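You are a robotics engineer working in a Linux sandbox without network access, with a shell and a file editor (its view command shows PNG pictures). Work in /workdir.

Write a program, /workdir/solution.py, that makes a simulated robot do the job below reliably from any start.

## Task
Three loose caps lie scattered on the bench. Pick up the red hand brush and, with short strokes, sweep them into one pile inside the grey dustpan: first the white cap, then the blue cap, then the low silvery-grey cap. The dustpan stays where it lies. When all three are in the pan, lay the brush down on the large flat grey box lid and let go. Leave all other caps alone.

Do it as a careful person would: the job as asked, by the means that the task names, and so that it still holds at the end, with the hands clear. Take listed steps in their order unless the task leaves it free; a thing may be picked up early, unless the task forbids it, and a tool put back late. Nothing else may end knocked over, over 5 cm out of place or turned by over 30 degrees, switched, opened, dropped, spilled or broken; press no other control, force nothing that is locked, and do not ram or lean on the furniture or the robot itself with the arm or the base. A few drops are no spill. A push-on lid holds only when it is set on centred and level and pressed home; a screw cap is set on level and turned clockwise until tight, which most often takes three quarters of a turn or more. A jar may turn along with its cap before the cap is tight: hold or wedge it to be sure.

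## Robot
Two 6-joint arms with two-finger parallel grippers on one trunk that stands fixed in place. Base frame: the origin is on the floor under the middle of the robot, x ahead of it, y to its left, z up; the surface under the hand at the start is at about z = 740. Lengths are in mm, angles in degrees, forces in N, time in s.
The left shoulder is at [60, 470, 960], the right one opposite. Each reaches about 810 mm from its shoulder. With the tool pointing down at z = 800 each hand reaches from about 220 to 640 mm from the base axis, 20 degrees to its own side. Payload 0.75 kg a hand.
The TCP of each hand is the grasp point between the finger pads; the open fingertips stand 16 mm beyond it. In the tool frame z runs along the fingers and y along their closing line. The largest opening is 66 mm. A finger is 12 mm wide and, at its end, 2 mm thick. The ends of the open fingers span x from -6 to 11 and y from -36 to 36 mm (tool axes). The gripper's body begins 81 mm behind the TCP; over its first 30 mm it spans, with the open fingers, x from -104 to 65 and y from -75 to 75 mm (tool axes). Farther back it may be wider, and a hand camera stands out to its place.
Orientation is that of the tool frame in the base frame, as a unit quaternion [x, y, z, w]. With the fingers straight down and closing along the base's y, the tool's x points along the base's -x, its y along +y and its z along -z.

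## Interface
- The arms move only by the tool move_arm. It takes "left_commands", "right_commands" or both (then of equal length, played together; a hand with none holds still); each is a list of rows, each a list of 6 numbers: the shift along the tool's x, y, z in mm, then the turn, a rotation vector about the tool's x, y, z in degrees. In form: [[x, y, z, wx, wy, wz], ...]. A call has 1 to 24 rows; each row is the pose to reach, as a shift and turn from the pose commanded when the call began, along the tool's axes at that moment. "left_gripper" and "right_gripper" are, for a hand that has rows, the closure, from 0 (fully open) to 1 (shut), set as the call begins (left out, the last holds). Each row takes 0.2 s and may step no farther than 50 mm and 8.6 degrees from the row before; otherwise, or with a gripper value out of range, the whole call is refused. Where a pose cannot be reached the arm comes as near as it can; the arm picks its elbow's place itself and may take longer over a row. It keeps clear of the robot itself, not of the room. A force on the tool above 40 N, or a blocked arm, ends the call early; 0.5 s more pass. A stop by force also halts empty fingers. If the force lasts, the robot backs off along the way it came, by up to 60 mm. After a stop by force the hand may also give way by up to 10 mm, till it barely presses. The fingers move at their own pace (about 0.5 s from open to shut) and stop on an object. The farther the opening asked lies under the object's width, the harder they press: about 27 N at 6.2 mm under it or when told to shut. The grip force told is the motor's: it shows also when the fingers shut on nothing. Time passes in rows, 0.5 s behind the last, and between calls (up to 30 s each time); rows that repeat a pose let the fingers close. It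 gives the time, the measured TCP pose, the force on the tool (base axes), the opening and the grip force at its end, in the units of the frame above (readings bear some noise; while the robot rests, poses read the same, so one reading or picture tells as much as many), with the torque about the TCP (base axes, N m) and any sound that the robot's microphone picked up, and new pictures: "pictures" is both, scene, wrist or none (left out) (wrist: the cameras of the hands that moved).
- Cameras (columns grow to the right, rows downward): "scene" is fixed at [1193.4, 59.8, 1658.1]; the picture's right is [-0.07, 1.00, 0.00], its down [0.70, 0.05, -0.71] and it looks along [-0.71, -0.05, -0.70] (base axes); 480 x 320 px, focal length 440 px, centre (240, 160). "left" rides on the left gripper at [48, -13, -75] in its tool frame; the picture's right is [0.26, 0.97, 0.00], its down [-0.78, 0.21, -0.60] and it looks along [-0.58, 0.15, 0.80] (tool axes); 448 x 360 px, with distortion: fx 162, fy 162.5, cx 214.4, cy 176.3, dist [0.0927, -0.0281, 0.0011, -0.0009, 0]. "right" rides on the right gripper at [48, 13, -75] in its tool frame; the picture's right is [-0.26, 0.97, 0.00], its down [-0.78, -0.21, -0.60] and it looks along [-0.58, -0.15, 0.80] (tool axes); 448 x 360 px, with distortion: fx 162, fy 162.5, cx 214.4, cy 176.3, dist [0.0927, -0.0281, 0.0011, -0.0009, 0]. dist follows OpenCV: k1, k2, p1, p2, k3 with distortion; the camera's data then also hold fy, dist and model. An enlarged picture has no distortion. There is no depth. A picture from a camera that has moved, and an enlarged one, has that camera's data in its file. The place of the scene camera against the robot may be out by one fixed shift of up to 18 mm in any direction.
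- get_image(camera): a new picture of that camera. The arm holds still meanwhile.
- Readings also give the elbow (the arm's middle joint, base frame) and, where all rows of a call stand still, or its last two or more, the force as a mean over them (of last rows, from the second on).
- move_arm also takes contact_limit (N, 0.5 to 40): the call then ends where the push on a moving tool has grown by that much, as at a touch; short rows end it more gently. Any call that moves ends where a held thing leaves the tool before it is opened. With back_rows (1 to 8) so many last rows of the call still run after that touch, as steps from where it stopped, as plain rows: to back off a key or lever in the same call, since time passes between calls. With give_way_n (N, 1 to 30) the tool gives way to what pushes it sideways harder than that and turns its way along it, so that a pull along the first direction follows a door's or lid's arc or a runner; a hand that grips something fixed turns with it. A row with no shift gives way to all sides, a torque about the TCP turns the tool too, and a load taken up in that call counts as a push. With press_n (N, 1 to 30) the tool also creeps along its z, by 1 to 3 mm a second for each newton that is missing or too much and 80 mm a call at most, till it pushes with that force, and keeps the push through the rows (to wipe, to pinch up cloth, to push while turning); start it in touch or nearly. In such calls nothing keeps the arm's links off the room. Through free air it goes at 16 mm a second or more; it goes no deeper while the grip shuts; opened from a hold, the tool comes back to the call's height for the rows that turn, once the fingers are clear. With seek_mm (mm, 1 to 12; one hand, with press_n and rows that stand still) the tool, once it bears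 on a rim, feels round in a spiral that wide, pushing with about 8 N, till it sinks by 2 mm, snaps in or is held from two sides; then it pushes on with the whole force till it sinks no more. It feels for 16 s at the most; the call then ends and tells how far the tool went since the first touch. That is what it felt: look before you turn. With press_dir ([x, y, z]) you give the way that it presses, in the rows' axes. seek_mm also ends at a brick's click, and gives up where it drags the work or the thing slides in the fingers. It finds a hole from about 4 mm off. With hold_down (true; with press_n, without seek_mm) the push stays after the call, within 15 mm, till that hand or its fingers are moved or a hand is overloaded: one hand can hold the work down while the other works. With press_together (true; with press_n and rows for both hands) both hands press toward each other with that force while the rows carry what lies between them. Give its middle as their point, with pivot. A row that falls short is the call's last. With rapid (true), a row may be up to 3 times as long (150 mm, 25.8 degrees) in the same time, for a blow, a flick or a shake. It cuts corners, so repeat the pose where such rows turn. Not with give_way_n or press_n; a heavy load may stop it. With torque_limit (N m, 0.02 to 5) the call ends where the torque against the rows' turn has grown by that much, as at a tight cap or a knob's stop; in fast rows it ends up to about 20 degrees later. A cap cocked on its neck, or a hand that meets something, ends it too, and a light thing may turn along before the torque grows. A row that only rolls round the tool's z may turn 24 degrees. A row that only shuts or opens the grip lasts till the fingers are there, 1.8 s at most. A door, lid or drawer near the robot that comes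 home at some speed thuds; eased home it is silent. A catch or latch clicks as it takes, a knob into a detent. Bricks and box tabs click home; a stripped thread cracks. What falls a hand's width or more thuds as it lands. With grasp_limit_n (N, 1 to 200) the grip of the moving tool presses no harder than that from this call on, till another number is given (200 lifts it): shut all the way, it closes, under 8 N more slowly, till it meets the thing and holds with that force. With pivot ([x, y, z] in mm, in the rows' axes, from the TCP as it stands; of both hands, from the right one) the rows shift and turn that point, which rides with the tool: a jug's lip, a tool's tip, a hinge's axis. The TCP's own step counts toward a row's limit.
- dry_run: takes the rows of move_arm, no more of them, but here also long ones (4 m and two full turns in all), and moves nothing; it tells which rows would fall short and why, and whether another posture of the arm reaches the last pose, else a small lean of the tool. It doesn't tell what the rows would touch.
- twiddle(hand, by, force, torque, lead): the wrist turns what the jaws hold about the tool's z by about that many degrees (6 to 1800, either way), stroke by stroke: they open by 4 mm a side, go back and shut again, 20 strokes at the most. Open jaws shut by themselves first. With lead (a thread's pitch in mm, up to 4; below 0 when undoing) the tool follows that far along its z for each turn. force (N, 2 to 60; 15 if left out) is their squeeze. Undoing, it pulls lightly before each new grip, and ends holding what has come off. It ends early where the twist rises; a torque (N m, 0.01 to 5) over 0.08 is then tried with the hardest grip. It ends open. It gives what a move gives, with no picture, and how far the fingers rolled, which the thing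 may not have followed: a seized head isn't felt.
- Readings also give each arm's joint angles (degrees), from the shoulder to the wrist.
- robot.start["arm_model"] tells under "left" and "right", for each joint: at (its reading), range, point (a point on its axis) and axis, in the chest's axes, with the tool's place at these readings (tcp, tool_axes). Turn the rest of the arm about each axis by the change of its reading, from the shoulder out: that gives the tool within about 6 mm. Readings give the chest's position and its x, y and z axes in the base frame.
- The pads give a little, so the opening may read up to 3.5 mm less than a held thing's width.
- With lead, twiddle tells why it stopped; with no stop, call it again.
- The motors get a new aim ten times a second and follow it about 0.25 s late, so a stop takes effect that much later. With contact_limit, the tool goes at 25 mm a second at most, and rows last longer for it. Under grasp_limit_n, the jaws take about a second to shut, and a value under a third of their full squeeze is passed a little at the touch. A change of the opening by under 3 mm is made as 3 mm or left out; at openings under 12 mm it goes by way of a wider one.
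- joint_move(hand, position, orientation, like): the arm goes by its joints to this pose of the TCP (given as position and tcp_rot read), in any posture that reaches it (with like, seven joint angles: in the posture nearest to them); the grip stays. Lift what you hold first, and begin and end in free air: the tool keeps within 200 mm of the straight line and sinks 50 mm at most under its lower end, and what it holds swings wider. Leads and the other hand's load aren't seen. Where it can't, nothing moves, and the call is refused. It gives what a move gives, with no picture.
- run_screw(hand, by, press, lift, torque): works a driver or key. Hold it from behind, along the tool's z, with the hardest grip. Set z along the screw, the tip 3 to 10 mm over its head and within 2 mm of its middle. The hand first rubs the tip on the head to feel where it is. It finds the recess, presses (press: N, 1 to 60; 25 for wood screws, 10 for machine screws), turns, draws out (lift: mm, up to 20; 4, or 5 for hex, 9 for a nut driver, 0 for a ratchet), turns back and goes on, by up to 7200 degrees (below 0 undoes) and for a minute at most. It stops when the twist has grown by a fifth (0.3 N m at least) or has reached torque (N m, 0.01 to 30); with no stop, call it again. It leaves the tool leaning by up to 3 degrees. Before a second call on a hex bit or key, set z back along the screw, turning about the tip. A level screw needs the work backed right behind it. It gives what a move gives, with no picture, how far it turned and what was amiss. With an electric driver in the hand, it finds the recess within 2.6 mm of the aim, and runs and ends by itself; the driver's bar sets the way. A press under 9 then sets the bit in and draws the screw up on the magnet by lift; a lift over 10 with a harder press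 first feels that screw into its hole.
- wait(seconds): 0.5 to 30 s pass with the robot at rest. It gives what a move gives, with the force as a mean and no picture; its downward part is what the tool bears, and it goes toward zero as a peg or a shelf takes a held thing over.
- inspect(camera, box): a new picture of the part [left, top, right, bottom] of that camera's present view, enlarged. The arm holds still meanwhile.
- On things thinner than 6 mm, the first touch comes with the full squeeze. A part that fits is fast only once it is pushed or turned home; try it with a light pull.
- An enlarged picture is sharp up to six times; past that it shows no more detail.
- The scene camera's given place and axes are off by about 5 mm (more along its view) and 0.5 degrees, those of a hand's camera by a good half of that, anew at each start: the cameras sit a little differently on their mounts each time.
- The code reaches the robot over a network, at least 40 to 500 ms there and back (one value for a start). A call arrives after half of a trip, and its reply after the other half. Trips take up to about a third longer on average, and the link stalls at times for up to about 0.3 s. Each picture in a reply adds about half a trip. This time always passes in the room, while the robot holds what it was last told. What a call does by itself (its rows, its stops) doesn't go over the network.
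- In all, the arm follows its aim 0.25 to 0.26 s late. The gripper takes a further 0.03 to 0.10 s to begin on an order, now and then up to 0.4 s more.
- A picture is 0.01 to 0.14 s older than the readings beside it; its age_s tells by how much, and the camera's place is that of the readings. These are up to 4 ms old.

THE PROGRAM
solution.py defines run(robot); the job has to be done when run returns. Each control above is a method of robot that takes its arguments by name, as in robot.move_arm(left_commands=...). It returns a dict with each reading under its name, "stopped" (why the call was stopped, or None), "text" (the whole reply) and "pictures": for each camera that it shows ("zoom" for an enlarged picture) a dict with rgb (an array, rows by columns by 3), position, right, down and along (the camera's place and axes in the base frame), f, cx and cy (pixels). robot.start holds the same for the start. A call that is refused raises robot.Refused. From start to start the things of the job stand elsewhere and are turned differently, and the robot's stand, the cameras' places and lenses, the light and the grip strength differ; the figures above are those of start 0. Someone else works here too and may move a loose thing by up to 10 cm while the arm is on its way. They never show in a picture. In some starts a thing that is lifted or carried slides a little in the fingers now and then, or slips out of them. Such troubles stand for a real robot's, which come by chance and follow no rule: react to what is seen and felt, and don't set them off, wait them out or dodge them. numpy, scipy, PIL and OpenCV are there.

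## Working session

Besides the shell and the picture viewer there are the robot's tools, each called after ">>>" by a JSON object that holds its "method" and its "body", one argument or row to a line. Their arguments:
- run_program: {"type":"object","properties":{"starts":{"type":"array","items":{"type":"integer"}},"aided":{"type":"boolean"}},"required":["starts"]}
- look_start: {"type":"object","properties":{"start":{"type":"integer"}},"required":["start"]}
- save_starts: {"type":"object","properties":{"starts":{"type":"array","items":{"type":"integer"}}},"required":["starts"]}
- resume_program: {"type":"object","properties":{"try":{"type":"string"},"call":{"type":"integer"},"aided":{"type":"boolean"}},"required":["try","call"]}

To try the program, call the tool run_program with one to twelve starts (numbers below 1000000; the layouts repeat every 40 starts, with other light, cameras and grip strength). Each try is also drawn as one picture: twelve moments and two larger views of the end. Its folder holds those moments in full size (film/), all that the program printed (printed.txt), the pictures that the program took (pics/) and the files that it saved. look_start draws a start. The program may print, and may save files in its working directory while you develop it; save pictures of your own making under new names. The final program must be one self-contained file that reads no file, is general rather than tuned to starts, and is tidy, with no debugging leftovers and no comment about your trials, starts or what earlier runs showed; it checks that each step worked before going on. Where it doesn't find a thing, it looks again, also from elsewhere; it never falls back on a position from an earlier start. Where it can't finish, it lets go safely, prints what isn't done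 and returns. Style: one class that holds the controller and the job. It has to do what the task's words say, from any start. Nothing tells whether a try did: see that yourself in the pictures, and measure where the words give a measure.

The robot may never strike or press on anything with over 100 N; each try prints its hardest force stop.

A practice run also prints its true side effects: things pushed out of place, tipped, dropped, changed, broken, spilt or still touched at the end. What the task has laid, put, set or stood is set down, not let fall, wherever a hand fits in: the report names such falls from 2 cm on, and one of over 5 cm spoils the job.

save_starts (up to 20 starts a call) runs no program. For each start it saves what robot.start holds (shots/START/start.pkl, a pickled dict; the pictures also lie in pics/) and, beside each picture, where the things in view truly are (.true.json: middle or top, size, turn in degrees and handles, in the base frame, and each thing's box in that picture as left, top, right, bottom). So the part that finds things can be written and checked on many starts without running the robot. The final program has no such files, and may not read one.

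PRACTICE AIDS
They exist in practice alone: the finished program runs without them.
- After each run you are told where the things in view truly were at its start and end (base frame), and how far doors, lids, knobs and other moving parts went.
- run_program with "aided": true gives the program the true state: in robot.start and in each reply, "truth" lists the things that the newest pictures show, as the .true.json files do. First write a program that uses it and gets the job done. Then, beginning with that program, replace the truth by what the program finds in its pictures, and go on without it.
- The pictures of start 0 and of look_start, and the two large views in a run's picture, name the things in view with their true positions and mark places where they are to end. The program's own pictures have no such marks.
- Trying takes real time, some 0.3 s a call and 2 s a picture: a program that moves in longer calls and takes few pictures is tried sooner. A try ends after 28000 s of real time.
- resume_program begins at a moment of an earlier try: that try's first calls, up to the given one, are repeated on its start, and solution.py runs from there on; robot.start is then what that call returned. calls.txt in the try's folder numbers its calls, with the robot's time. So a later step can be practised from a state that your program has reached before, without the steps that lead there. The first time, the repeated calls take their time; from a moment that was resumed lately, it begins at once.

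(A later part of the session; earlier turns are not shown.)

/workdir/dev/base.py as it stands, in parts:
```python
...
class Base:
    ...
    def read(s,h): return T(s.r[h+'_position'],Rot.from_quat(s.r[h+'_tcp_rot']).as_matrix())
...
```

View /workdir/pics/z.png

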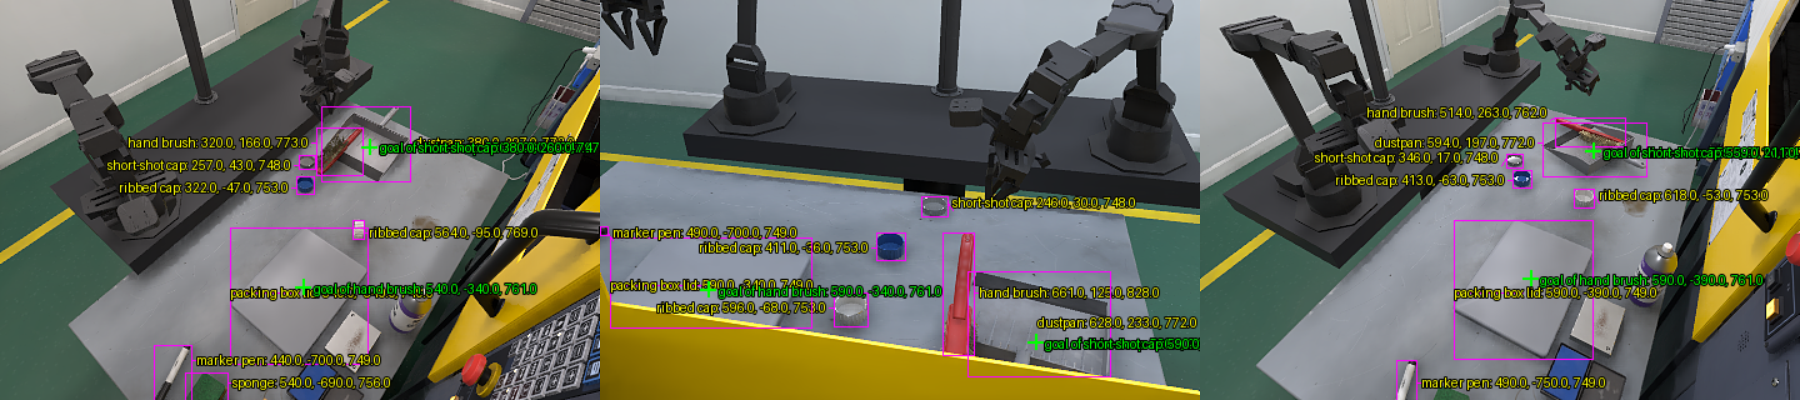

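```bash
cd /workdir && cat build.sh && ./build.sh && wc -l solution.py && awk 'length>120' solution.py | wc -l && awk '{ if (length>m) m=length } END {print m}' solution.py && python3 -c "import ast;ast.parse(open('solution.py').read())" && (python3 -m pyflakes solution.py 2>&1 | head)
```

```text
#!/bin/bash
cd /workdir/src; cat a_head.py b_move.py c_see.py d_look.py e_plan.py f_job.py > ../dev/main.py
if [ -n "$1" ]; then cat ../dev/main.py "../dev/$1.py" > ../solution.py; else cp ../dev/main.py ../solution.py; fi
python3 -m py_compile ../solution.py; wc -l ../dev/main.py
1717 ../dev/main.py
1717 solution.py
12
129
python3.13: No module named pyflakes
```

```bash
cd /workdir && cat src/a_head.py src/b_move.py
```

```text
"""Sweep three caps into a dustpan with a hand brush, then lay the brush on the box lid.

The hand cameras keep a map of the bench in a Kalman filter, which also learns by how much the
joints differ from their readings. The left hand sweeps: after every stroke it looks at the cap
and plans the rest of the way anew, round the pan if its mouth faces away. The right hand fetches
the brush, brushes far caps within the left hand's reach, and lays the brush on the lid.

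Lengths are in mm, angles in radians, poses are 4 x 4 matrices in the base frame. The brush's
frame has its origin on the bristle tips under its middle and x toward its head. The pan's frame
has its origin in the middle of the lip's edge and x into the pan.
"""
from itertools import permutations, product
from types import SimpleNamespace as Record

import cv2
import numpy as np
from scipy.spatial.transform import Rotation

DEG = np.pi / 180
ALL_ROUND = np.arange(0, 360, 4) * DEG

# The arms.
SIDE = {"left": 1.0, "right": -1.0}
UPPER_ARM, UPPER_BEND, FOREARM, HAND = np.hypot(59.55, 300), np.arctan2(59.55, 300), 300.0, 199.7
REACH, EASY_REACH, LEAST_RADIUS = 596.0, 520.0, 215.0  # of the wrist, from the shoulder
JOINT_LOW = np.array([-170, -100, 8, -100, 12, -162]) * DEG
JOINT_HIGH = np.array([170, 66, 170, 100, 122, 162]) * DEG
JOINT_STOPS = np.array([[-174, -103, 3, -174, -104, -174], [174, 69, 177, 174, 125, 174]]) * DEG
FRICTION = np.array([0.17, 0.58, 0.5, 0.2, 0.22, 0.24]) * DEG  # dead band of each joint
FRICTION_BY_LOAD = np.array([0, 0.075, 0, 0.05, 0.1, 0]) * DEG  # its growth for each N m
SAG = np.array([0, 0.165, 0.09, 0.6, 0.4, 0]) * DEG  # give that the readings show, for each N m
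FLEX = np.array([0, -0.03, 0.05, 0.1, 0.7, 0]) * DEG  # give that they don't show
STALL_LOAD, MOST_LOAD = 12.35, 11.9  # N m: under which a shoulder can't rise, and the most it is made to lift
ELBOW_REACH = 576.0  # up to here elbow and wrist can lift the brush without the shoulder
PLATFORM_X, PLATFORM_TOP = 175.0, 833.0  # front and top of the robot's own platform

# The things.
BENCH, BENCH_DEPTH = 740.0, 715.0
CAPS = {"white": 26.0, "blue": 26.0, "grey": 17.0}  # heights, in the order of sweeping
CAP_RADIUS = 29.0
PAN_DEPTH, PAN_HALF, PAN_LIP, PAN_LENGTH = 219.0, 122.5, 46.0, 343.0
LID_HALF, LID_HEIGHT = np.array([159.0, 119.0]), 18.0
HANDLE_HEIGHT, HANDLE_RADIUS, TUFT_TIP = 63.0, 11.0, 136.0
BRUSH_WEIGHT, BRUSH_MIDDLE = 2.8, (30, 0, 50)  # N, and where it acts
# The ways in which the brush can rest (on its bristles, either side, its back): height, pitch, roll.
RESTS = [(0, 0, 0), (18, 0, 90 * DEG), (18, 0, -90 * DEG), (69, 3.4 * DEG, np.pi)]

# The work.
TRANSIT = 848.0  # the lowest point of a travelling hand or brush stays above this
GRIP_ALONG, GRIP_HEIGHT, GRIP_TILT = -42.0, 61.0, 40 * DEG  # the handle's end then rests under the camera
WIDTH = {"left": 21.5, "right": 35.7}  # of the brush where each hand takes it
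EASY_SWEEP = 730.0  # from the shoulder; the right hand pushes a cap toward the left till it is this near
HOVER = 2.0  # of the bristles over the bench
SOFT_GRIP = 10.0  # N: in such a grip the brush swings by its weight
HEAD_ARM = 142 - GRIP_ALONG  # from the fingers to the end of the head
MOST_SLIDE = 10.0  # once the brush has slid this far in the fingers, it is set down and taken anew
DIPPED = 128.0  # the place along the brush of a cap that its tip dips into
RUN_UP, LONGEST = 20.0, 120.0  # of a stroke
LIP_GAP, FLICK_FROM, FLICK_TO = 15.0, -50.0, 16.0  # measured from where the cap meets the lip
OVER_LIP = -22.0  # a cap whose middle is deeper than this has mounted the lip
# Ways to hold the brush to a cap: quarter turns from its heading to the stroke, place along it, pitch, roll.
# In the last ones its tip dips into the cap and drags it, for places with no room beside the cap.
HOLDS = np.array([(side, along, pitch * DEG, roll * DEG) for side in (1, -1) for roll in (0, 14, -14, 28, -28)
                  for along, pitch in ((25, 3), (60, 3), (92, 3), (116, 3), (116, 14), (120, 25))]
                 + [(side, along, 5.5 * DEG, 0) for side in (1, -1) for along in (60, 92)]
                 + [(side / 3, DIPPED, pitch * DEG, 0) for side in range(-5, 7) for pitch in (18, 28)])
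DRAGS = HOLDS[:, 1] == DIPPED
CELL, LEVELS = 2.5, np.array([0, 18, 26, 34, 42, 50, 58, 66])  # of the map of free room
CORNER, CELLS = np.array([-200.0, -1000.0]), (600, 840)

# The filter's state: six numbers for each entry.
SLOT = {name: slice(6 * i, 6 * i + 6) for i, name in enumerate(
    ["left", "right", "left camera", "right camera", "wobble", "bench", "pan", "lid", "brush", *CAPS])}
JOINT_SPREAD = np.array([1.0, 0.45, 0.45, 2.3, 1.4, 2.0]) * DEG
MOUNT_SPREAD = np.array([2.2, 2.2, 3.5, 0.25 * DEG, 0.25 * DEG, 0.25 * DEG])
WOBBLE_SPREAD = np.array([0.15, 0.08, 0.08, 0.25, 0.2, 0.1]) * DEG


def rot_x(a):
    c, s = np.cos(a), np.sin(a)
    return np.array([[1, 0, 0], [0, c, -s], [0, s, c]])


def rot_y(a):
    c, s = np.cos(a), np.sin(a)
    return np.array([[c, 0, s], [0, 1, 0], [-s, 0, c]])


def rot_z(a):
    c, s = np.cos(a), np.sin(a)
    return np.array([[c, -s, 0], [s, c, 0], [0, 0, 1]])


def frame(position, axes=np.eye(3)):
    pose = np.eye(4)
    pose[:3, :3], pose[:3, 3] = axes, position
    return pose


def place(state):
    """The pose for x, y, z, yaw, pitch, roll."""
    return frame(state[:3], rot_z(state[3]) @ rot_y(state[4]) @ rot_x(state[5]))


def tool(position, heading, tilt, roll=0.0):
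    """A tool pose with the fingers pointing down, and forward along the heading by tilt."""
    return frame(position, rot_z(heading) @ rot_x(roll) @ rot_y(np.pi - tilt))


def shifted(pose, by):
    return frame(pose[:3, 3] + by, pose[:3, :3])


def raised(pose, by):
    return shifted(pose, [0, 0, by])


def tipped(pose, angle):
    return pose @ frame([0, 0, 0], rot_y(angle))


def apply(pose, points):
    return np.asarray(points, float) @ pose[:3, :3].T + pose[:3, 3]


def local(pose, points):
    return (np.asarray(points, float) - pose[:3, 3]) @ pose[:3, :3]


def way(angle):
    return np.array([np.cos(angle), np.sin(angle), 0.0])


def wrap(angle):
    return (angle + np.pi) % (2 * np.pi) - np.pi


def norm(vectors):
    return np.linalg.norm(vectors, axis=-1)


def turn_between(a, b):
    return Rotation.from_matrix(a[:3, :3].T @ b[:3, :3]).as_rotvec()


def grid(low, high, step, z):
    x, y = np.meshgrid(np.arange(low[0], high[0], step), np.arange(low[1], high[1], step), indexing="ij")
    return np.stack([x, y, np.full_like(x, z)], -1).astype(float)


def shoulder(hand):
    return np.array([60, 470 * SIDE[hand], 960])


def from_shoulder(hand, points):
    return norm((points - shoulder(hand))[..., :2])


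def wrist(hand, pose):
    """The place of the wrist as seen from the shoulder."""
    return pose[:3, 3] - HAND * pose[:3, 2] - shoulder(hand)


def links(hand, q):
    """The axes of turret, forearm, wrist and tool, and the places of elbow and wrist."""
    mirror = -SIDE[hand]
    turret = rot_z(mirror * q[0])
    fore = turret @ rot_y(q[1] + q[2])
    rolled = fore @ rot_z(mirror * q[3])
    elbow = turret @ rot_y(q[1] + UPPER_BEND)[:, 2] * UPPER_ARM
    return turret, fore, rolled, rolled @ rot_y(q[4]) @ rot_z(mirror * q[5]), elbow, elbow + FOREARM * fore[:, 2]


def forward(hand, q):
    *_, axes, _, centre = links(hand, q)
    return frame(shoulder(hand) + centre + HAND * axes[:, 2], axes)


def inverse(hand, pose):
    """The joint angles for a pose; beyond reach, those of the stretched arm."""
    mirror, w = -SIDE[hand], wrist(hand, pose)
    azimuth = np.arctan2(w[1], w[0])
    cosine = np.clip((w @ w - UPPER_ARM ** 2 - FOREARM ** 2) / (2 * UPPER_ARM * FOREARM), -1, 1)
    bend = np.arccos(cosine)
    lean = np.arctan2(norm(w[:2]), w[2]) - np.arctan2(FOREARM * np.sin(bend), UPPER_ARM + FOREARM * cosine)
    rest = (rot_z(azimuth) @ rot_y(lean + bend)).T @ pose[:3, :3]
    return np.array([mirror * azimuth, lean - UPPER_BEND, bend + UPPER_BEND,
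                     mirror * np.arctan2(rest[1, 2], rest[0, 2]), np.arccos(np.clip(rest[2, 2], -1, 1)),
                     mirror * np.arctan2(rest[2, 1], -rest[2, 0])])


def gravity(hand, q):
    """The torque of the arm's weight about each joint, in N m."""
    turret, fore, rolled, axes, elbow, centre = links(hand, q)
    masses = np.array([0.8, 0.8, 0.9])
    places = np.array([0.6 * elbow, elbow + 150 * fore[:, 2], centre + axes @ [-15, 0, 85]])
    joints = [(turret[:, 2], 0, 0), (turret[:, 1], 0, 0), (turret[:, 1], elbow, 1),
              (-SIDE[hand] * fore[:, 2], elbow, 2), (rolled[:, 1], centre, 2), (-SIDE[hand] * axes[:, 2], centre, 2)]
    levers = [(axis, masses[first:] @ (places[first:] - pivot)) for axis, pivot, first in joints]
    return 9.81e-3 * np.array([axis[1] * lever[0] - axis[0] * lever[1] for axis, lever in levers])


def shoulder_load(hand, pose, grip, x=0.0, y=0.0):
    """The torque, in N m, with which the shoulder bears arm and brush when the pose is shifted by x and y."""
    wx, wy, wz = wrist(hand, pose).tolist()
    radius = np.maximum(np.hypot(x + wx, y + wy), 1)
    elbow = UPPER_ARM * np.cos(np.arccos(np.minimum(np.hypot(radius, wz) / 605.8, 1)) + np.arctan2(wz, radius))
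    weight, moment = 12.75, 8.83 * pose[:3, :3] @ [-15, 0, 85]
    if grip is not None:
        weight, moment = weight + BRUSH_WEIGHT, moment + BRUSH_WEIGHT * pose[:3, :3] @ (local(grip, BRUSH_MIDDLE) + [0, 0, HAND])
    return (8.63 * elbow + weight * radius + (float(moment[0]) * (x + wx) + float(moment[1]) * (y + wy)) / radius) / 1000


def platform_gap(point):
    """How far a point 55 mm behind the fingers is from where the robot's platform stops the hand."""
    return point[0] - PLATFORM_X - np.sqrt(np.maximum(0, 68 ** 2 - np.maximum(0, point[2] - PLATFORM_TOP) ** 2))


def reachable(hand, pose, grip=None, load=MOST_LOAD):
    """Whether the hand can go to a pose and back, with the brush if a grip is given."""
    w, q, corners = wrist(hand, pose), inverse(hand, pose), apply(pose, [(-104, 60, -81), (-104, -60, -81)])
    return bool(norm(w) <= REACH and norm(w[:2]) >= LEAST_RADIUS and (q > JOINT_LOW).all() and (q < JOINT_HIGH).all()
                and platform_gap(pose[:3, 3] - 55 * pose[:3, 2]) > 0 and shoulder_load(hand, pose, grip) < load
                and ((corners[:, 0] > PLATFORM_X + 20) | (corners[:, 2] > PLATFORM_TOP + 12)).all())


def with_wrist(hand, pose, reach, z):
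    """The pose, shifted so that the wrist is this far from the shoulder and this high above it."""
    w = wrist(hand, pose)
    return shifted(pose, [*(w[:2] * (np.sqrt(max(reach ** 2 - z ** 2, 1e4)) / norm(w[:2]) - 1)), z - w[2]])


def lifted(hand, pose, by):
    """The pose, raised; by a stretched arm on an arc about the shoulder, the elbow opening a little."""
    w = wrist(hand, pose)
    reach = min(norm(w + [0, 0, by]), 570) if norm(w) < EASY_REACH else min(norm(w) + by / 30, REACH + 5)
    return with_wrist(hand, pose, reach, w[2] + by)


def unloading(hand, start):
    """Poses by which elbow and wrist lift the brush and turn it aside, so that a stalled shoulder can rise."""
    q, w = inverse(hand, start), wrist(hand, start)
    path = [shifted(start, links(hand, [*q[:2], bend, *q[3:]])[-1] - w)
            for bend in np.linspace(q[2], min(q[2], UPPER_BEND + 32 * DEG), 5)[1:]]
    centre, axes = shoulder(hand) + wrist(hand, path[-1]), start[:3, :3]
    pitch = max(0, 75 - path[-1][2, 3] + start[2, 3]) / 3.8 * DEG
    aside = wrap(np.arctan2(-axes[0, 1], axes[1, 1]) - np.arctan2(w[1], w[0]))
    turns = [axes @ rot_y(-part) for part in np.linspace(0, pitch, 5)[1:]]
    turns += [rot_z(part) @ turns[-1] for part in np.linspace(0, np.copysign(80 * DEG, aside) - aside, 11)[1:]]
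    return path + [frame(centre + HAND * turn[:, 2], turn) for turn in turns]


def draw_in(hand, start, goal):
    """Poses by which a stretched arm first raises its shoulder and only then bends its elbow.

    If it did both at once, the joints' friction would read as a force great enough to stop it.
    """
    last, path = inverse(hand, goal), [start]
    while inverse(hand, path[-1])[1] > last[1] - 0.5 * DEG and len(path) < 13:
        path.append(lifted(hand, start, 32 * len(path)))
    corner = inverse(hand, path[-1])
    count = int(np.ceil(norm(path[-1][:3, 3] - goal[:3, 3]) / 38))
    return path[1:] + [forward(hand, q) for q in np.linspace(corner, last, count + 1)[1:]]


def straight(start, end, mm, degrees, least=1):
    """Poses along the straight line, without its start, in steps of at most mm and degrees."""
    shift, turn = end[:3, 3] - start[:3, 3], turn_between(start, end)
    count = int(np.ceil(max(1, least, norm(shift) / mm, norm(turn) / DEG / degrees)))
    return [frame(start[:3, 3] + t * shift, start[:3, :3] @ Rotation.from_rotvec(t * turn).as_matrix())
            for t in np.arange(1, count + 1) / count]


def swing(hand, start, end):
    """Poses along an arc round the shoulder, on which the hand never turns through its stop."""
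    def split(pose):
        w = wrist(hand, pose)
        azimuth, heading = np.arctan2(w[1], w[0]), np.arctan2(-pose[0, 1], pose[1, 1])
        return np.array([norm(w[:2]), azimuth, w[2], wrap(heading - azimuth)]), rot_z(-heading) @ pose[:3, :3]

    def at(t):
        radius, azimuth, z, heading = a + t * (b - a)
        axes = rot_z(azimuth + heading) @ lean_a @ Rotation.from_rotvec(t * turn).as_matrix()
        return frame(shoulder(hand) + radius * way(azimuth) + [0, 0, z] + HAND * axes[:, 2], axes)

    (a, lean_a), (b, lean_b) = split(start), split(end)
    turn = turn_between(lean_a, lean_b)
    coarse = [at(t) for t in np.linspace(0, 1, 7)]
    pace = max(max(norm(q[:3, 3] - p[:3, 3]) / 42, norm(turn_between(p, q)) / DEG / 7.3)
               for p, q in zip(coarse, coarse[1:]))
    count = max(1, int(np.ceil(6 * pace)))
    return [at(t) for t in np.arange(1, count + 1) / count]


# The tool's pose in the brush's frame as each hand sweeps: the left holds the handle, the right the head.
GRIP = {"left": tool([GRIP_ALONG, 0, GRIP_HEIGHT], 0, GRIP_TILT), "right": tool([20, 0, 54], 0, 28 * DEG)}
# Grips on the head by which the right hand can carry the brush, the plainest first.
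HEAD_GRIPS = [tool([along, 0, 54], turn * DEG, tilt * DEG, roll * DEG) for tilt, along, roll, turn in
              sorted(product((0, 15, -15, 30, -30), (30, 48, 12), (0, 10, -10), (0, 180)),
                     key=lambda o: abs(o[0] - 5) / 15 + abs(o[1] - 30) / 12 + abs(o[2]) / 4 + o[3] / 900)]


def pinch(along, z, facing, tilt, roll=0.0):
    """The tool's pose when its fingertips hold the handle here; facing -1 puts the camera on the head's side."""
    axes = rot_x(roll) @ tool([0, 0, 0], np.pi * (facing < 0), facing * tilt)[:3, :3]
    return frame([along, 0, z] - 7 * axes[:, 2], axes)


def rolling(along, side, facing, tilt):
    """Tool poses, over the footprint of a brush on this side, that roll it onto its back.

    The hand takes the square handle over its corners, so that it leans first one way, then the other.
< truncated lines 313-343 >
...] / CELL).astype(int) @ [CELLS[1], 1]


def cells_at(points):
    return cell_offsets(np.clip(points[..., :2] - CORNER, 0, CELL * (np.array(CELLS) - 1)))


def level_at(z):
    """The index of the map of free room that holds for a point at this height, with a margin."""
    return np.maximum(np.searchsorted(LEVELS, z - BENCH - 5, "right") - 1, 0)


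def crowding(room):
    """The price of passing something this close."""
    return np.where(room < 2, np.inf, 2.5 * (np.maximum(0, 26 - room) / 18) ** 2)


def free_mask(hand, holding, shape, middle):
    """The part of a hand camera's picture that its own fingers and the brush don't hide."""
    if holding:
        corners = [(-240, -5), (5, -5), (-42, 95), (-42, 122), (-240, 130)]
    else:
        corners = [(-240, -5), (240, -5), (240, 212), (55, 143), (40, 160), (55, 260), (-85, 260), (-45, 140),
                   (-45, 113), (-240, 113)]
    polygon = np.array([(middle + SIDE[hand] * column, row) for column, row in corners], np.int32)
    mask = cv2.fillPoly(np.zeros(shape, np.uint8), [polygon], 1)
    mask[:2], mask[:, :2], mask[:, -2:] = 0, 0, 0
    return mask


def project(lens, camera, points):
    """The pixels of points; far outside the picture for those behind or beside the camera."""
    seen = local(camera, points)
    x, y = np.moveaxis(seen[..., :2] / np.maximum(seen[..., 2:], 1e-3), -1, 0)
    k1, k2, p1, p2, k3 = lens.dist
    r2 = np.minimum(x * x + y * y, 3.2)
    gain = 1 + r2 * (k1 + r2 * (k2 + r2 * k3))
    x, y = np.clip(x, -3, 3), np.clip(y, -3, 3)
    bent = [x * gain + 2 * p1 * x * y + p2 * (r2 + 2 * x * x), y * gain + p1 * (r2 + 2 * y * y) + 2 * p2 * x * y]
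    return np.stack(bent, -1) * lens.focal + lens.centre


def sample(image, pixels):
    """The picture's values at an array of pixels, rows by columns by 2."""
    return cv2.remap(image, pixels.astype(np.float32), None, cv2.INTER_LINEAR, borderMode=cv2.BORDER_REPLICATE)


def grazed(vertices, direction, eye):
    """The two vertices on the outline of a convex prism, each with its outward direction."""
    side = np.cross(direction, vertices.mean(0) - eye)
    side /= norm(side)
    bearing = ((vertices - eye) @ side) / ((vertices - eye) @ np.cross(side, direction))
    return (vertices[bearing.argmax()], side), (vertices[bearing.argmin()], -side)


def brush_edges(eye):
    angles = np.arange(0, 360, 20) * DEG
    round_ = HANDLE_RADIUS * np.column_stack([0 * angles, np.cos(angles), np.sin(angles)]) + [0, 0, HANDLE_HEIGHT]
    block = np.array(list(product([0], [-17.5, 17.5], [52, 64])))
    axis, edges, bare = np.array([1.0, 0, 0]), [], eye[2] > 52 - 0.8 * abs(eye[1])
    for section, first, last, count in ((round_, -125, -40, 10), (block, -15, 100, 12)):
        edges += [(p + first * axis, p + last * axis, out, count) for p, out in grazed(section, axis, eye)
                  if eye[2] > 20 or section is round_ or (p[1] * eye[1] > 1500 and out[2] > 0)]
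    butt = np.array([(-142, 0, HANDLE_HEIGHT), *(round_ - 132 * axis)])
    for end, sign in ((butt, -1), (block * [1, 0.7, 1] + 141 * axis, 1))[:1 + bare]:
        across = np.cross(axis, end.mean(0) - eye)
        across /= norm(across)
        p, out = max(grazed(end, across, eye), key=lambda found: sign * found[1][0])
        p = p - across * ((p - end.mean(0)) @ across)
        edges.append((p - 3 * across, p + 3 * across, out, 5))
    return edges


def pan_edges(eye):
    edges = [((0, -116, 0.5), (0, 116, 0.5), (1, 0, 0), 24), ((PAN_LIP, -108, 5), (PAN_LIP, 108, 5), (-1, 0, 0), 22)]
    if eye[0] < 170:
        edges.append(((216, -100, 3), (216, 100, 3), (1, 0, 0), 10))
    if eye[0] > 270:
        edges.append(((219, -112, 0), (219, 112, 0), (-1, 0, 0), 10))
    for side in (1, -1):
        edges.append(((4, 121 * side, 2), (30, 121 * side, 4), (0, -side, 0), 6))
        if eye[1] * side < 60:
            edges.append(((70, 120 * side, 3), (190, 120 * side, 3), (0, side, 0), 6))
        if eye[1] * side > 180:
            edges.append(((70, 122 * side, 0), (210, 122 * side, 0), (0, -side, 0), 6))
    return edges


def lid_edges(_eye):
    edges = []
    for axis, side in product((0, 1), (1, -1)):
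        out, along = side * np.eye(3)[axis], np.eye(3)[1 - axis] * (LID_HALF[1 - axis] - 20)
        middle = out * (LID_HALF[axis] - 1) + [0, 0, LID_HEIGHT - 1]
        edges.append((middle - along, middle + along, out, 14))
    return edges


def bench_edges(_eye):
    return [((15, 0, 0), (650, 0, 0), (0, 1, 0), 36), ((0, -15, 0), (0, -1000, 0), (-1, 0, 0), 44)]


# For an eye at a place in the thing's frame: its edges as start, end, way to the darker (for the
# brush: less red) side and number of samples. The bench's origin is its near left corner.
EDGES = {"brush": brush_edges, "pan": pan_edges, "lid": lid_edges, "bench": bench_edges}


def edge_samples(name, eye):
    """Points on a thing's edges, with the edge's direction and the way to its darker side at each."""
    edges = EDGES[name](eye)
    counts = [edge[3] for edge in edges]
    along = np.array([np.subtract(end, start) for start, end, _, _ in edges], float)
    return (np.concatenate([np.linspace(start, end, count) for start, end, _, count in edges]),
            np.repeat(along / norm(along)[:, None], counts, 0), np.repeat([edge[2] for edge in edges], counts, 0))


def ring_response(image, free, step):
    """How well the edges of a plan view agree with a cap's circle round each place, up to 1."""
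    image = cv2.GaussianBlur(image, (0, 0), 0.6)
    gx, gy = np.gradient(image, axis=0), np.gradient(image, axis=1)
    xx, yy, xy = (gx * gx).mean(-1), (gy * gy).mean(-1), (gx * gy).mean(-1)
    weight = free / (xx + yy + 0.012 ** 2)
    offsets = grid((-36, -36), (37, 37), step, 0)
    ring = np.exp(-0.5 * ((norm(offsets) - CAP_RADIUS + 0.5) / 2) ** 2)
    ring, twice = ring / ring.sum(), 2 * np.arctan2(offsets[..., 1], offsets[..., 0])
    return sum(cv2.filter2D((part * weight).astype(np.float32), -1, ring * wave, borderType=cv2.BORDER_CONSTANT)
               for part, wave in ((xx - yy, np.cos(twice)), (2 * xy, np.sin(twice))))


def peaks(score, least, apart, most):
    """The indices of the best local maxima above least."""
    found = np.argwhere((score >= cv2.dilate(score, np.ones((2 * apart + 1,) * 2))) & (score > least))
    return sorted(map(tuple, found), key=lambda index: -score[index])[:most]


class Sweeper:
    """The controller and the job. InterruptedError ends a step that went wrong, RuntimeError the job."""

    def __init__(self, robot):
        self.robot, self.reply = robot, robot.start
        self.state = np.zeros(6 * len(SLOT))
        self.cov = np.zeros((len(self.state),) * 2)
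        self.found, self.lens = set(), {}
        self.sent, self.bias = {}, {}  # the pose last commanded, and what each joint has fallen short of it
        for hand in SIDE:
            self.reset(hand, 0, JOINT_SPREAD)
            self.reset(hand + " camera", 0, MOUNT_SPREAD)
            self.rebase(hand)
        self.reset("wobble", 0, WOBBLE_SPREAD)
        self.holder, self.grip = None, None  # the hand with the brush, and its pose in the brush's frame
        self.seats = []  # how each picture showed the brush in the left hand
        self.pan_age, self.route, self.stroke = 0, None, None
        self.doubts, self.stuck = np.zeros(len(HOLDS)), set()  # each hold's added price; hands that found no stroke
        self.swept, self.laid = [], False

    # ---------------------------------------------------------------- moving

    def reading(self, hand):
        return frame(self.reply[hand + "_position"], Rotation.from_quat(self.reply[hand + "_tcp_rot"]).as_matrix())

    def opening(self, hand):
        return self.reply[hand + "_gripper_width"]

    def pose(self, hand):
        """Where the tool truly is."""
        q = inverse(hand, self.reading(hand))
        return forward(hand, q + self.state[SLOT[hand]] + FLEX * gravity(hand, q))

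    def rebase(self, hand):
        """At the start and after a stop, the command is the pose that holds the arm where it is."""
        q = inverse(hand, self.reading(hand))
        self.sent[hand], self.bias[hand] = forward(hand, q - 0.75 * SAG * gravity(hand, q)), np.zeros(6)

    def anchor(self, hand):
        """After a row that fell short the command is unknown; a small move by the joints gives a known one."""
        pose = raised(forward(hand, np.clip(inverse(hand, self.reading(hand)), JOINT_LOW, JOINT_HIGH)), 15)
        try:
            self.reply = self.robot.joint_move(hand=hand, position=pose[:3, 3].tolist(),
                                               orientation=Rotation.from_matrix(pose[:3, :3]).as_quat().tolist(),
                                               like=self.reply[hand + "_joint angles"])
        except self.robot.Refused:
            return
        if self.reply["stopped"]:
            self.rebase(hand)
        else:
            self.sent[hand] = pose

    def play(self, paths, pictures=False, **options):
        """Command these poses, one to a row."""
        count = max(map(len, paths.values()))
        paths = {hand: path + path[-1:] * (count - len(path)) for hand, path in paths.items()}
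        for first in range(0, count, 24):
            call = dict(options)
            for hand, path in paths.items():
                start, part = self.sent[hand], path[first:first + 24]
                call[hand + "_commands"] = [[*local(start, pose[:3, 3]).tolist(),
                                             *(turn_between(start, pose) / DEG).tolist()] for pose in part]
            if pictures and first + 24 >= count:
                call["pictures"] = "wrist"
            self.reply = self.robot.move_arm(**call)
            stopped, short = self.reply["stopped"], "out of reach" in self.reply["text"]
            for hand, path in paths.items():
                self.sent[hand] = path[first:first + 24][-1]
                if stopped or short:
                    self.rebase(hand)
                if short:
                    self.anchor(hand)
            if self.holder and self.opening(self.holder) < 8:
                self.note_fall()
                raise InterruptedError("the brush left the hand")
            if stopped or short:
                raise InterruptedError(stopped or "a pose was out of reach")

    def move(self, paths, touching=False, **options):
        """Take the tools through these true poses, leading each joint by its sag and friction."""
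        mm, degrees = (149, 25) if options.get("rapid") else (49, 8.5)
        rows, ends = {}, {}
        for hand, path in paths.items():
            q, bias = inverse(hand, self.reading(hand)), self.bias[hand]
            load = gravity(hand, q)
            band = FRICTION + FRICTION_BY_LOAD * abs(load)
            pull = np.clip((inverse(hand, self.sent[hand]) + SAG * load + bias - q) / band, -1, 1)
            rows[hand] = [self.sent[hand]]
            for pose in path:
                aim = np.clip(inverse(hand, pose), JOINT_LOW - 2 * DEG, JOINT_HIGH + 2 * DEG)
                load = gravity(hand, aim)
                aim -= self.state[SLOT[hand]] + FLEX * load
                pull = np.clip(pull + (aim - q) / (0.08 * DEG), -1, 1)
                if len(rows[hand]) == 1:
                    tensed = forward(hand, q - SAG * gravity(hand, q) - bias + 0.9 * pull * band)
                    rows[hand] += straight(rows[hand][-1], tensed, mm, degrees)
                led = np.clip(aim - SAG * load - bias + pull * (FRICTION + FRICTION_BY_LOAD * abs(load)), *JOINT_STOPS)
                spare = STALL_LOAD - shoulder_load(hand, pose, self.grip if self.holder == hand else None)
                slowed = 1 if options.get("rapid") else (q[1] - aim[1]) / DEG / max(0.8, 2.6 * spare)
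                rows[hand] += straight(rows[hand][-1], forward(hand, led), mm, degrees, slowed)
                q = aim
            ends[hand] = q, abs(pull) > 0.99
        self.play({hand: poses[1:] for hand, poses in rows.items()}, **options)
        for hand, (aim, sliding) in ends.items():
            miss = inverse(hand, self.reading(hand)) - aim
            if not touching and abs(miss).max() < 2.5 * DEG:
                self.bias[hand] = np.clip(self.bias[hand] + 0.5 * sliding * np.clip(miss, -0.01, 0.01), -0.02, 0.02)

    def relax(self, hand):
        """Take the strain out of the arm, so that it stays where it is when the fingers let go."""
        q = inverse(hand, self.reading(hand))
        self.play({hand: straight(self.sent[hand], forward(hand, q - SAG * gravity(hand, q)), 12, 3)})

    def set_grip(self, hand, opening, force=200):
        self.play({hand: [self.sent[hand]] * 3}, grasp_limit_n=force, **{hand + "_gripper": float(1 - opening / 66)})

    def aloft(self, hand, pose):
        """The pose, raised so far that hand and brush pass over everything on the bench."""
        points = np.array([(0, 36, 16), (0, -36, 16), (65, 0, -70), (30, 75, -81), (30, -75, -81)], float)
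        if self.holder == hand:
            points = np.vstack([points, local(self.grip, body_points(self.grip, 0)[:, :3])])
        return lifted(hand, pose, max(0, TRANSIT - apply(pose, points)[:, 2].min()))

    def descent(self, hand, pose):
        """Poses from high over a pose down to it, the last steps short."""
        top = self.aloft(hand, pose)[2, 3] - pose[2, 3]
        return [lifted(hand, pose, z) for z in (130, 100, 70, 44, 24, 10) if z < top] + [pose]

    def flight(self, hand, target):
        """Poses that lead straight up, and then over to high above the target."""
        start, end = self.pose(hand), self.aloft(hand, target)
        heavy = self.holder == hand and shoulder_load(hand, start, self.grip) > MOST_LOAD + 0.1
        first = unloading(hand, start) if heavy and norm(wrist(hand, start)) < ELBOW_REACH + 14 else []
        start = first[-1] if first else start
        top = self.aloft(hand, start)
        rise, near, far = top[2, 3] - start[2, 3], wrist(hand, end), wrist(hand, top)
        if norm(wrist(hand, start)) > EASY_REACH and norm(near) < norm(far) + 3:
            top = with_wrist(hand, top, max(norm(near) - 3, EASY_REACH), max(near[2], far[2]))
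            lift = draw_in(hand, start, top)
        elif rise > 15:
            lift = [lifted(hand, start, by) for by in np.linspace(0, rise, int(rise / 36) + 2)[1:]] + [top]
        else:
            lift = []
        return first + lift + [self.aloft(hand, pose) for pose in swing(hand, top, end)]

    def fly(self, hand, target, **options):
        """Fly to high above the target, once the other hand is out of the way."""
        self.rest("left" if hand == "right" else "right")
        self.move({hand: self.flight(hand, target)}, **options)

    def rest(self, hand):
        target = tool([330, 540 * SIDE[hand], 1100], 20 * DEG * SIDE[hand], 0)
        if norm(self.pose(hand)[:3, 3] - target[:3, 3]) > 60:
            self.move({hand: self.flight(hand, target)})
```

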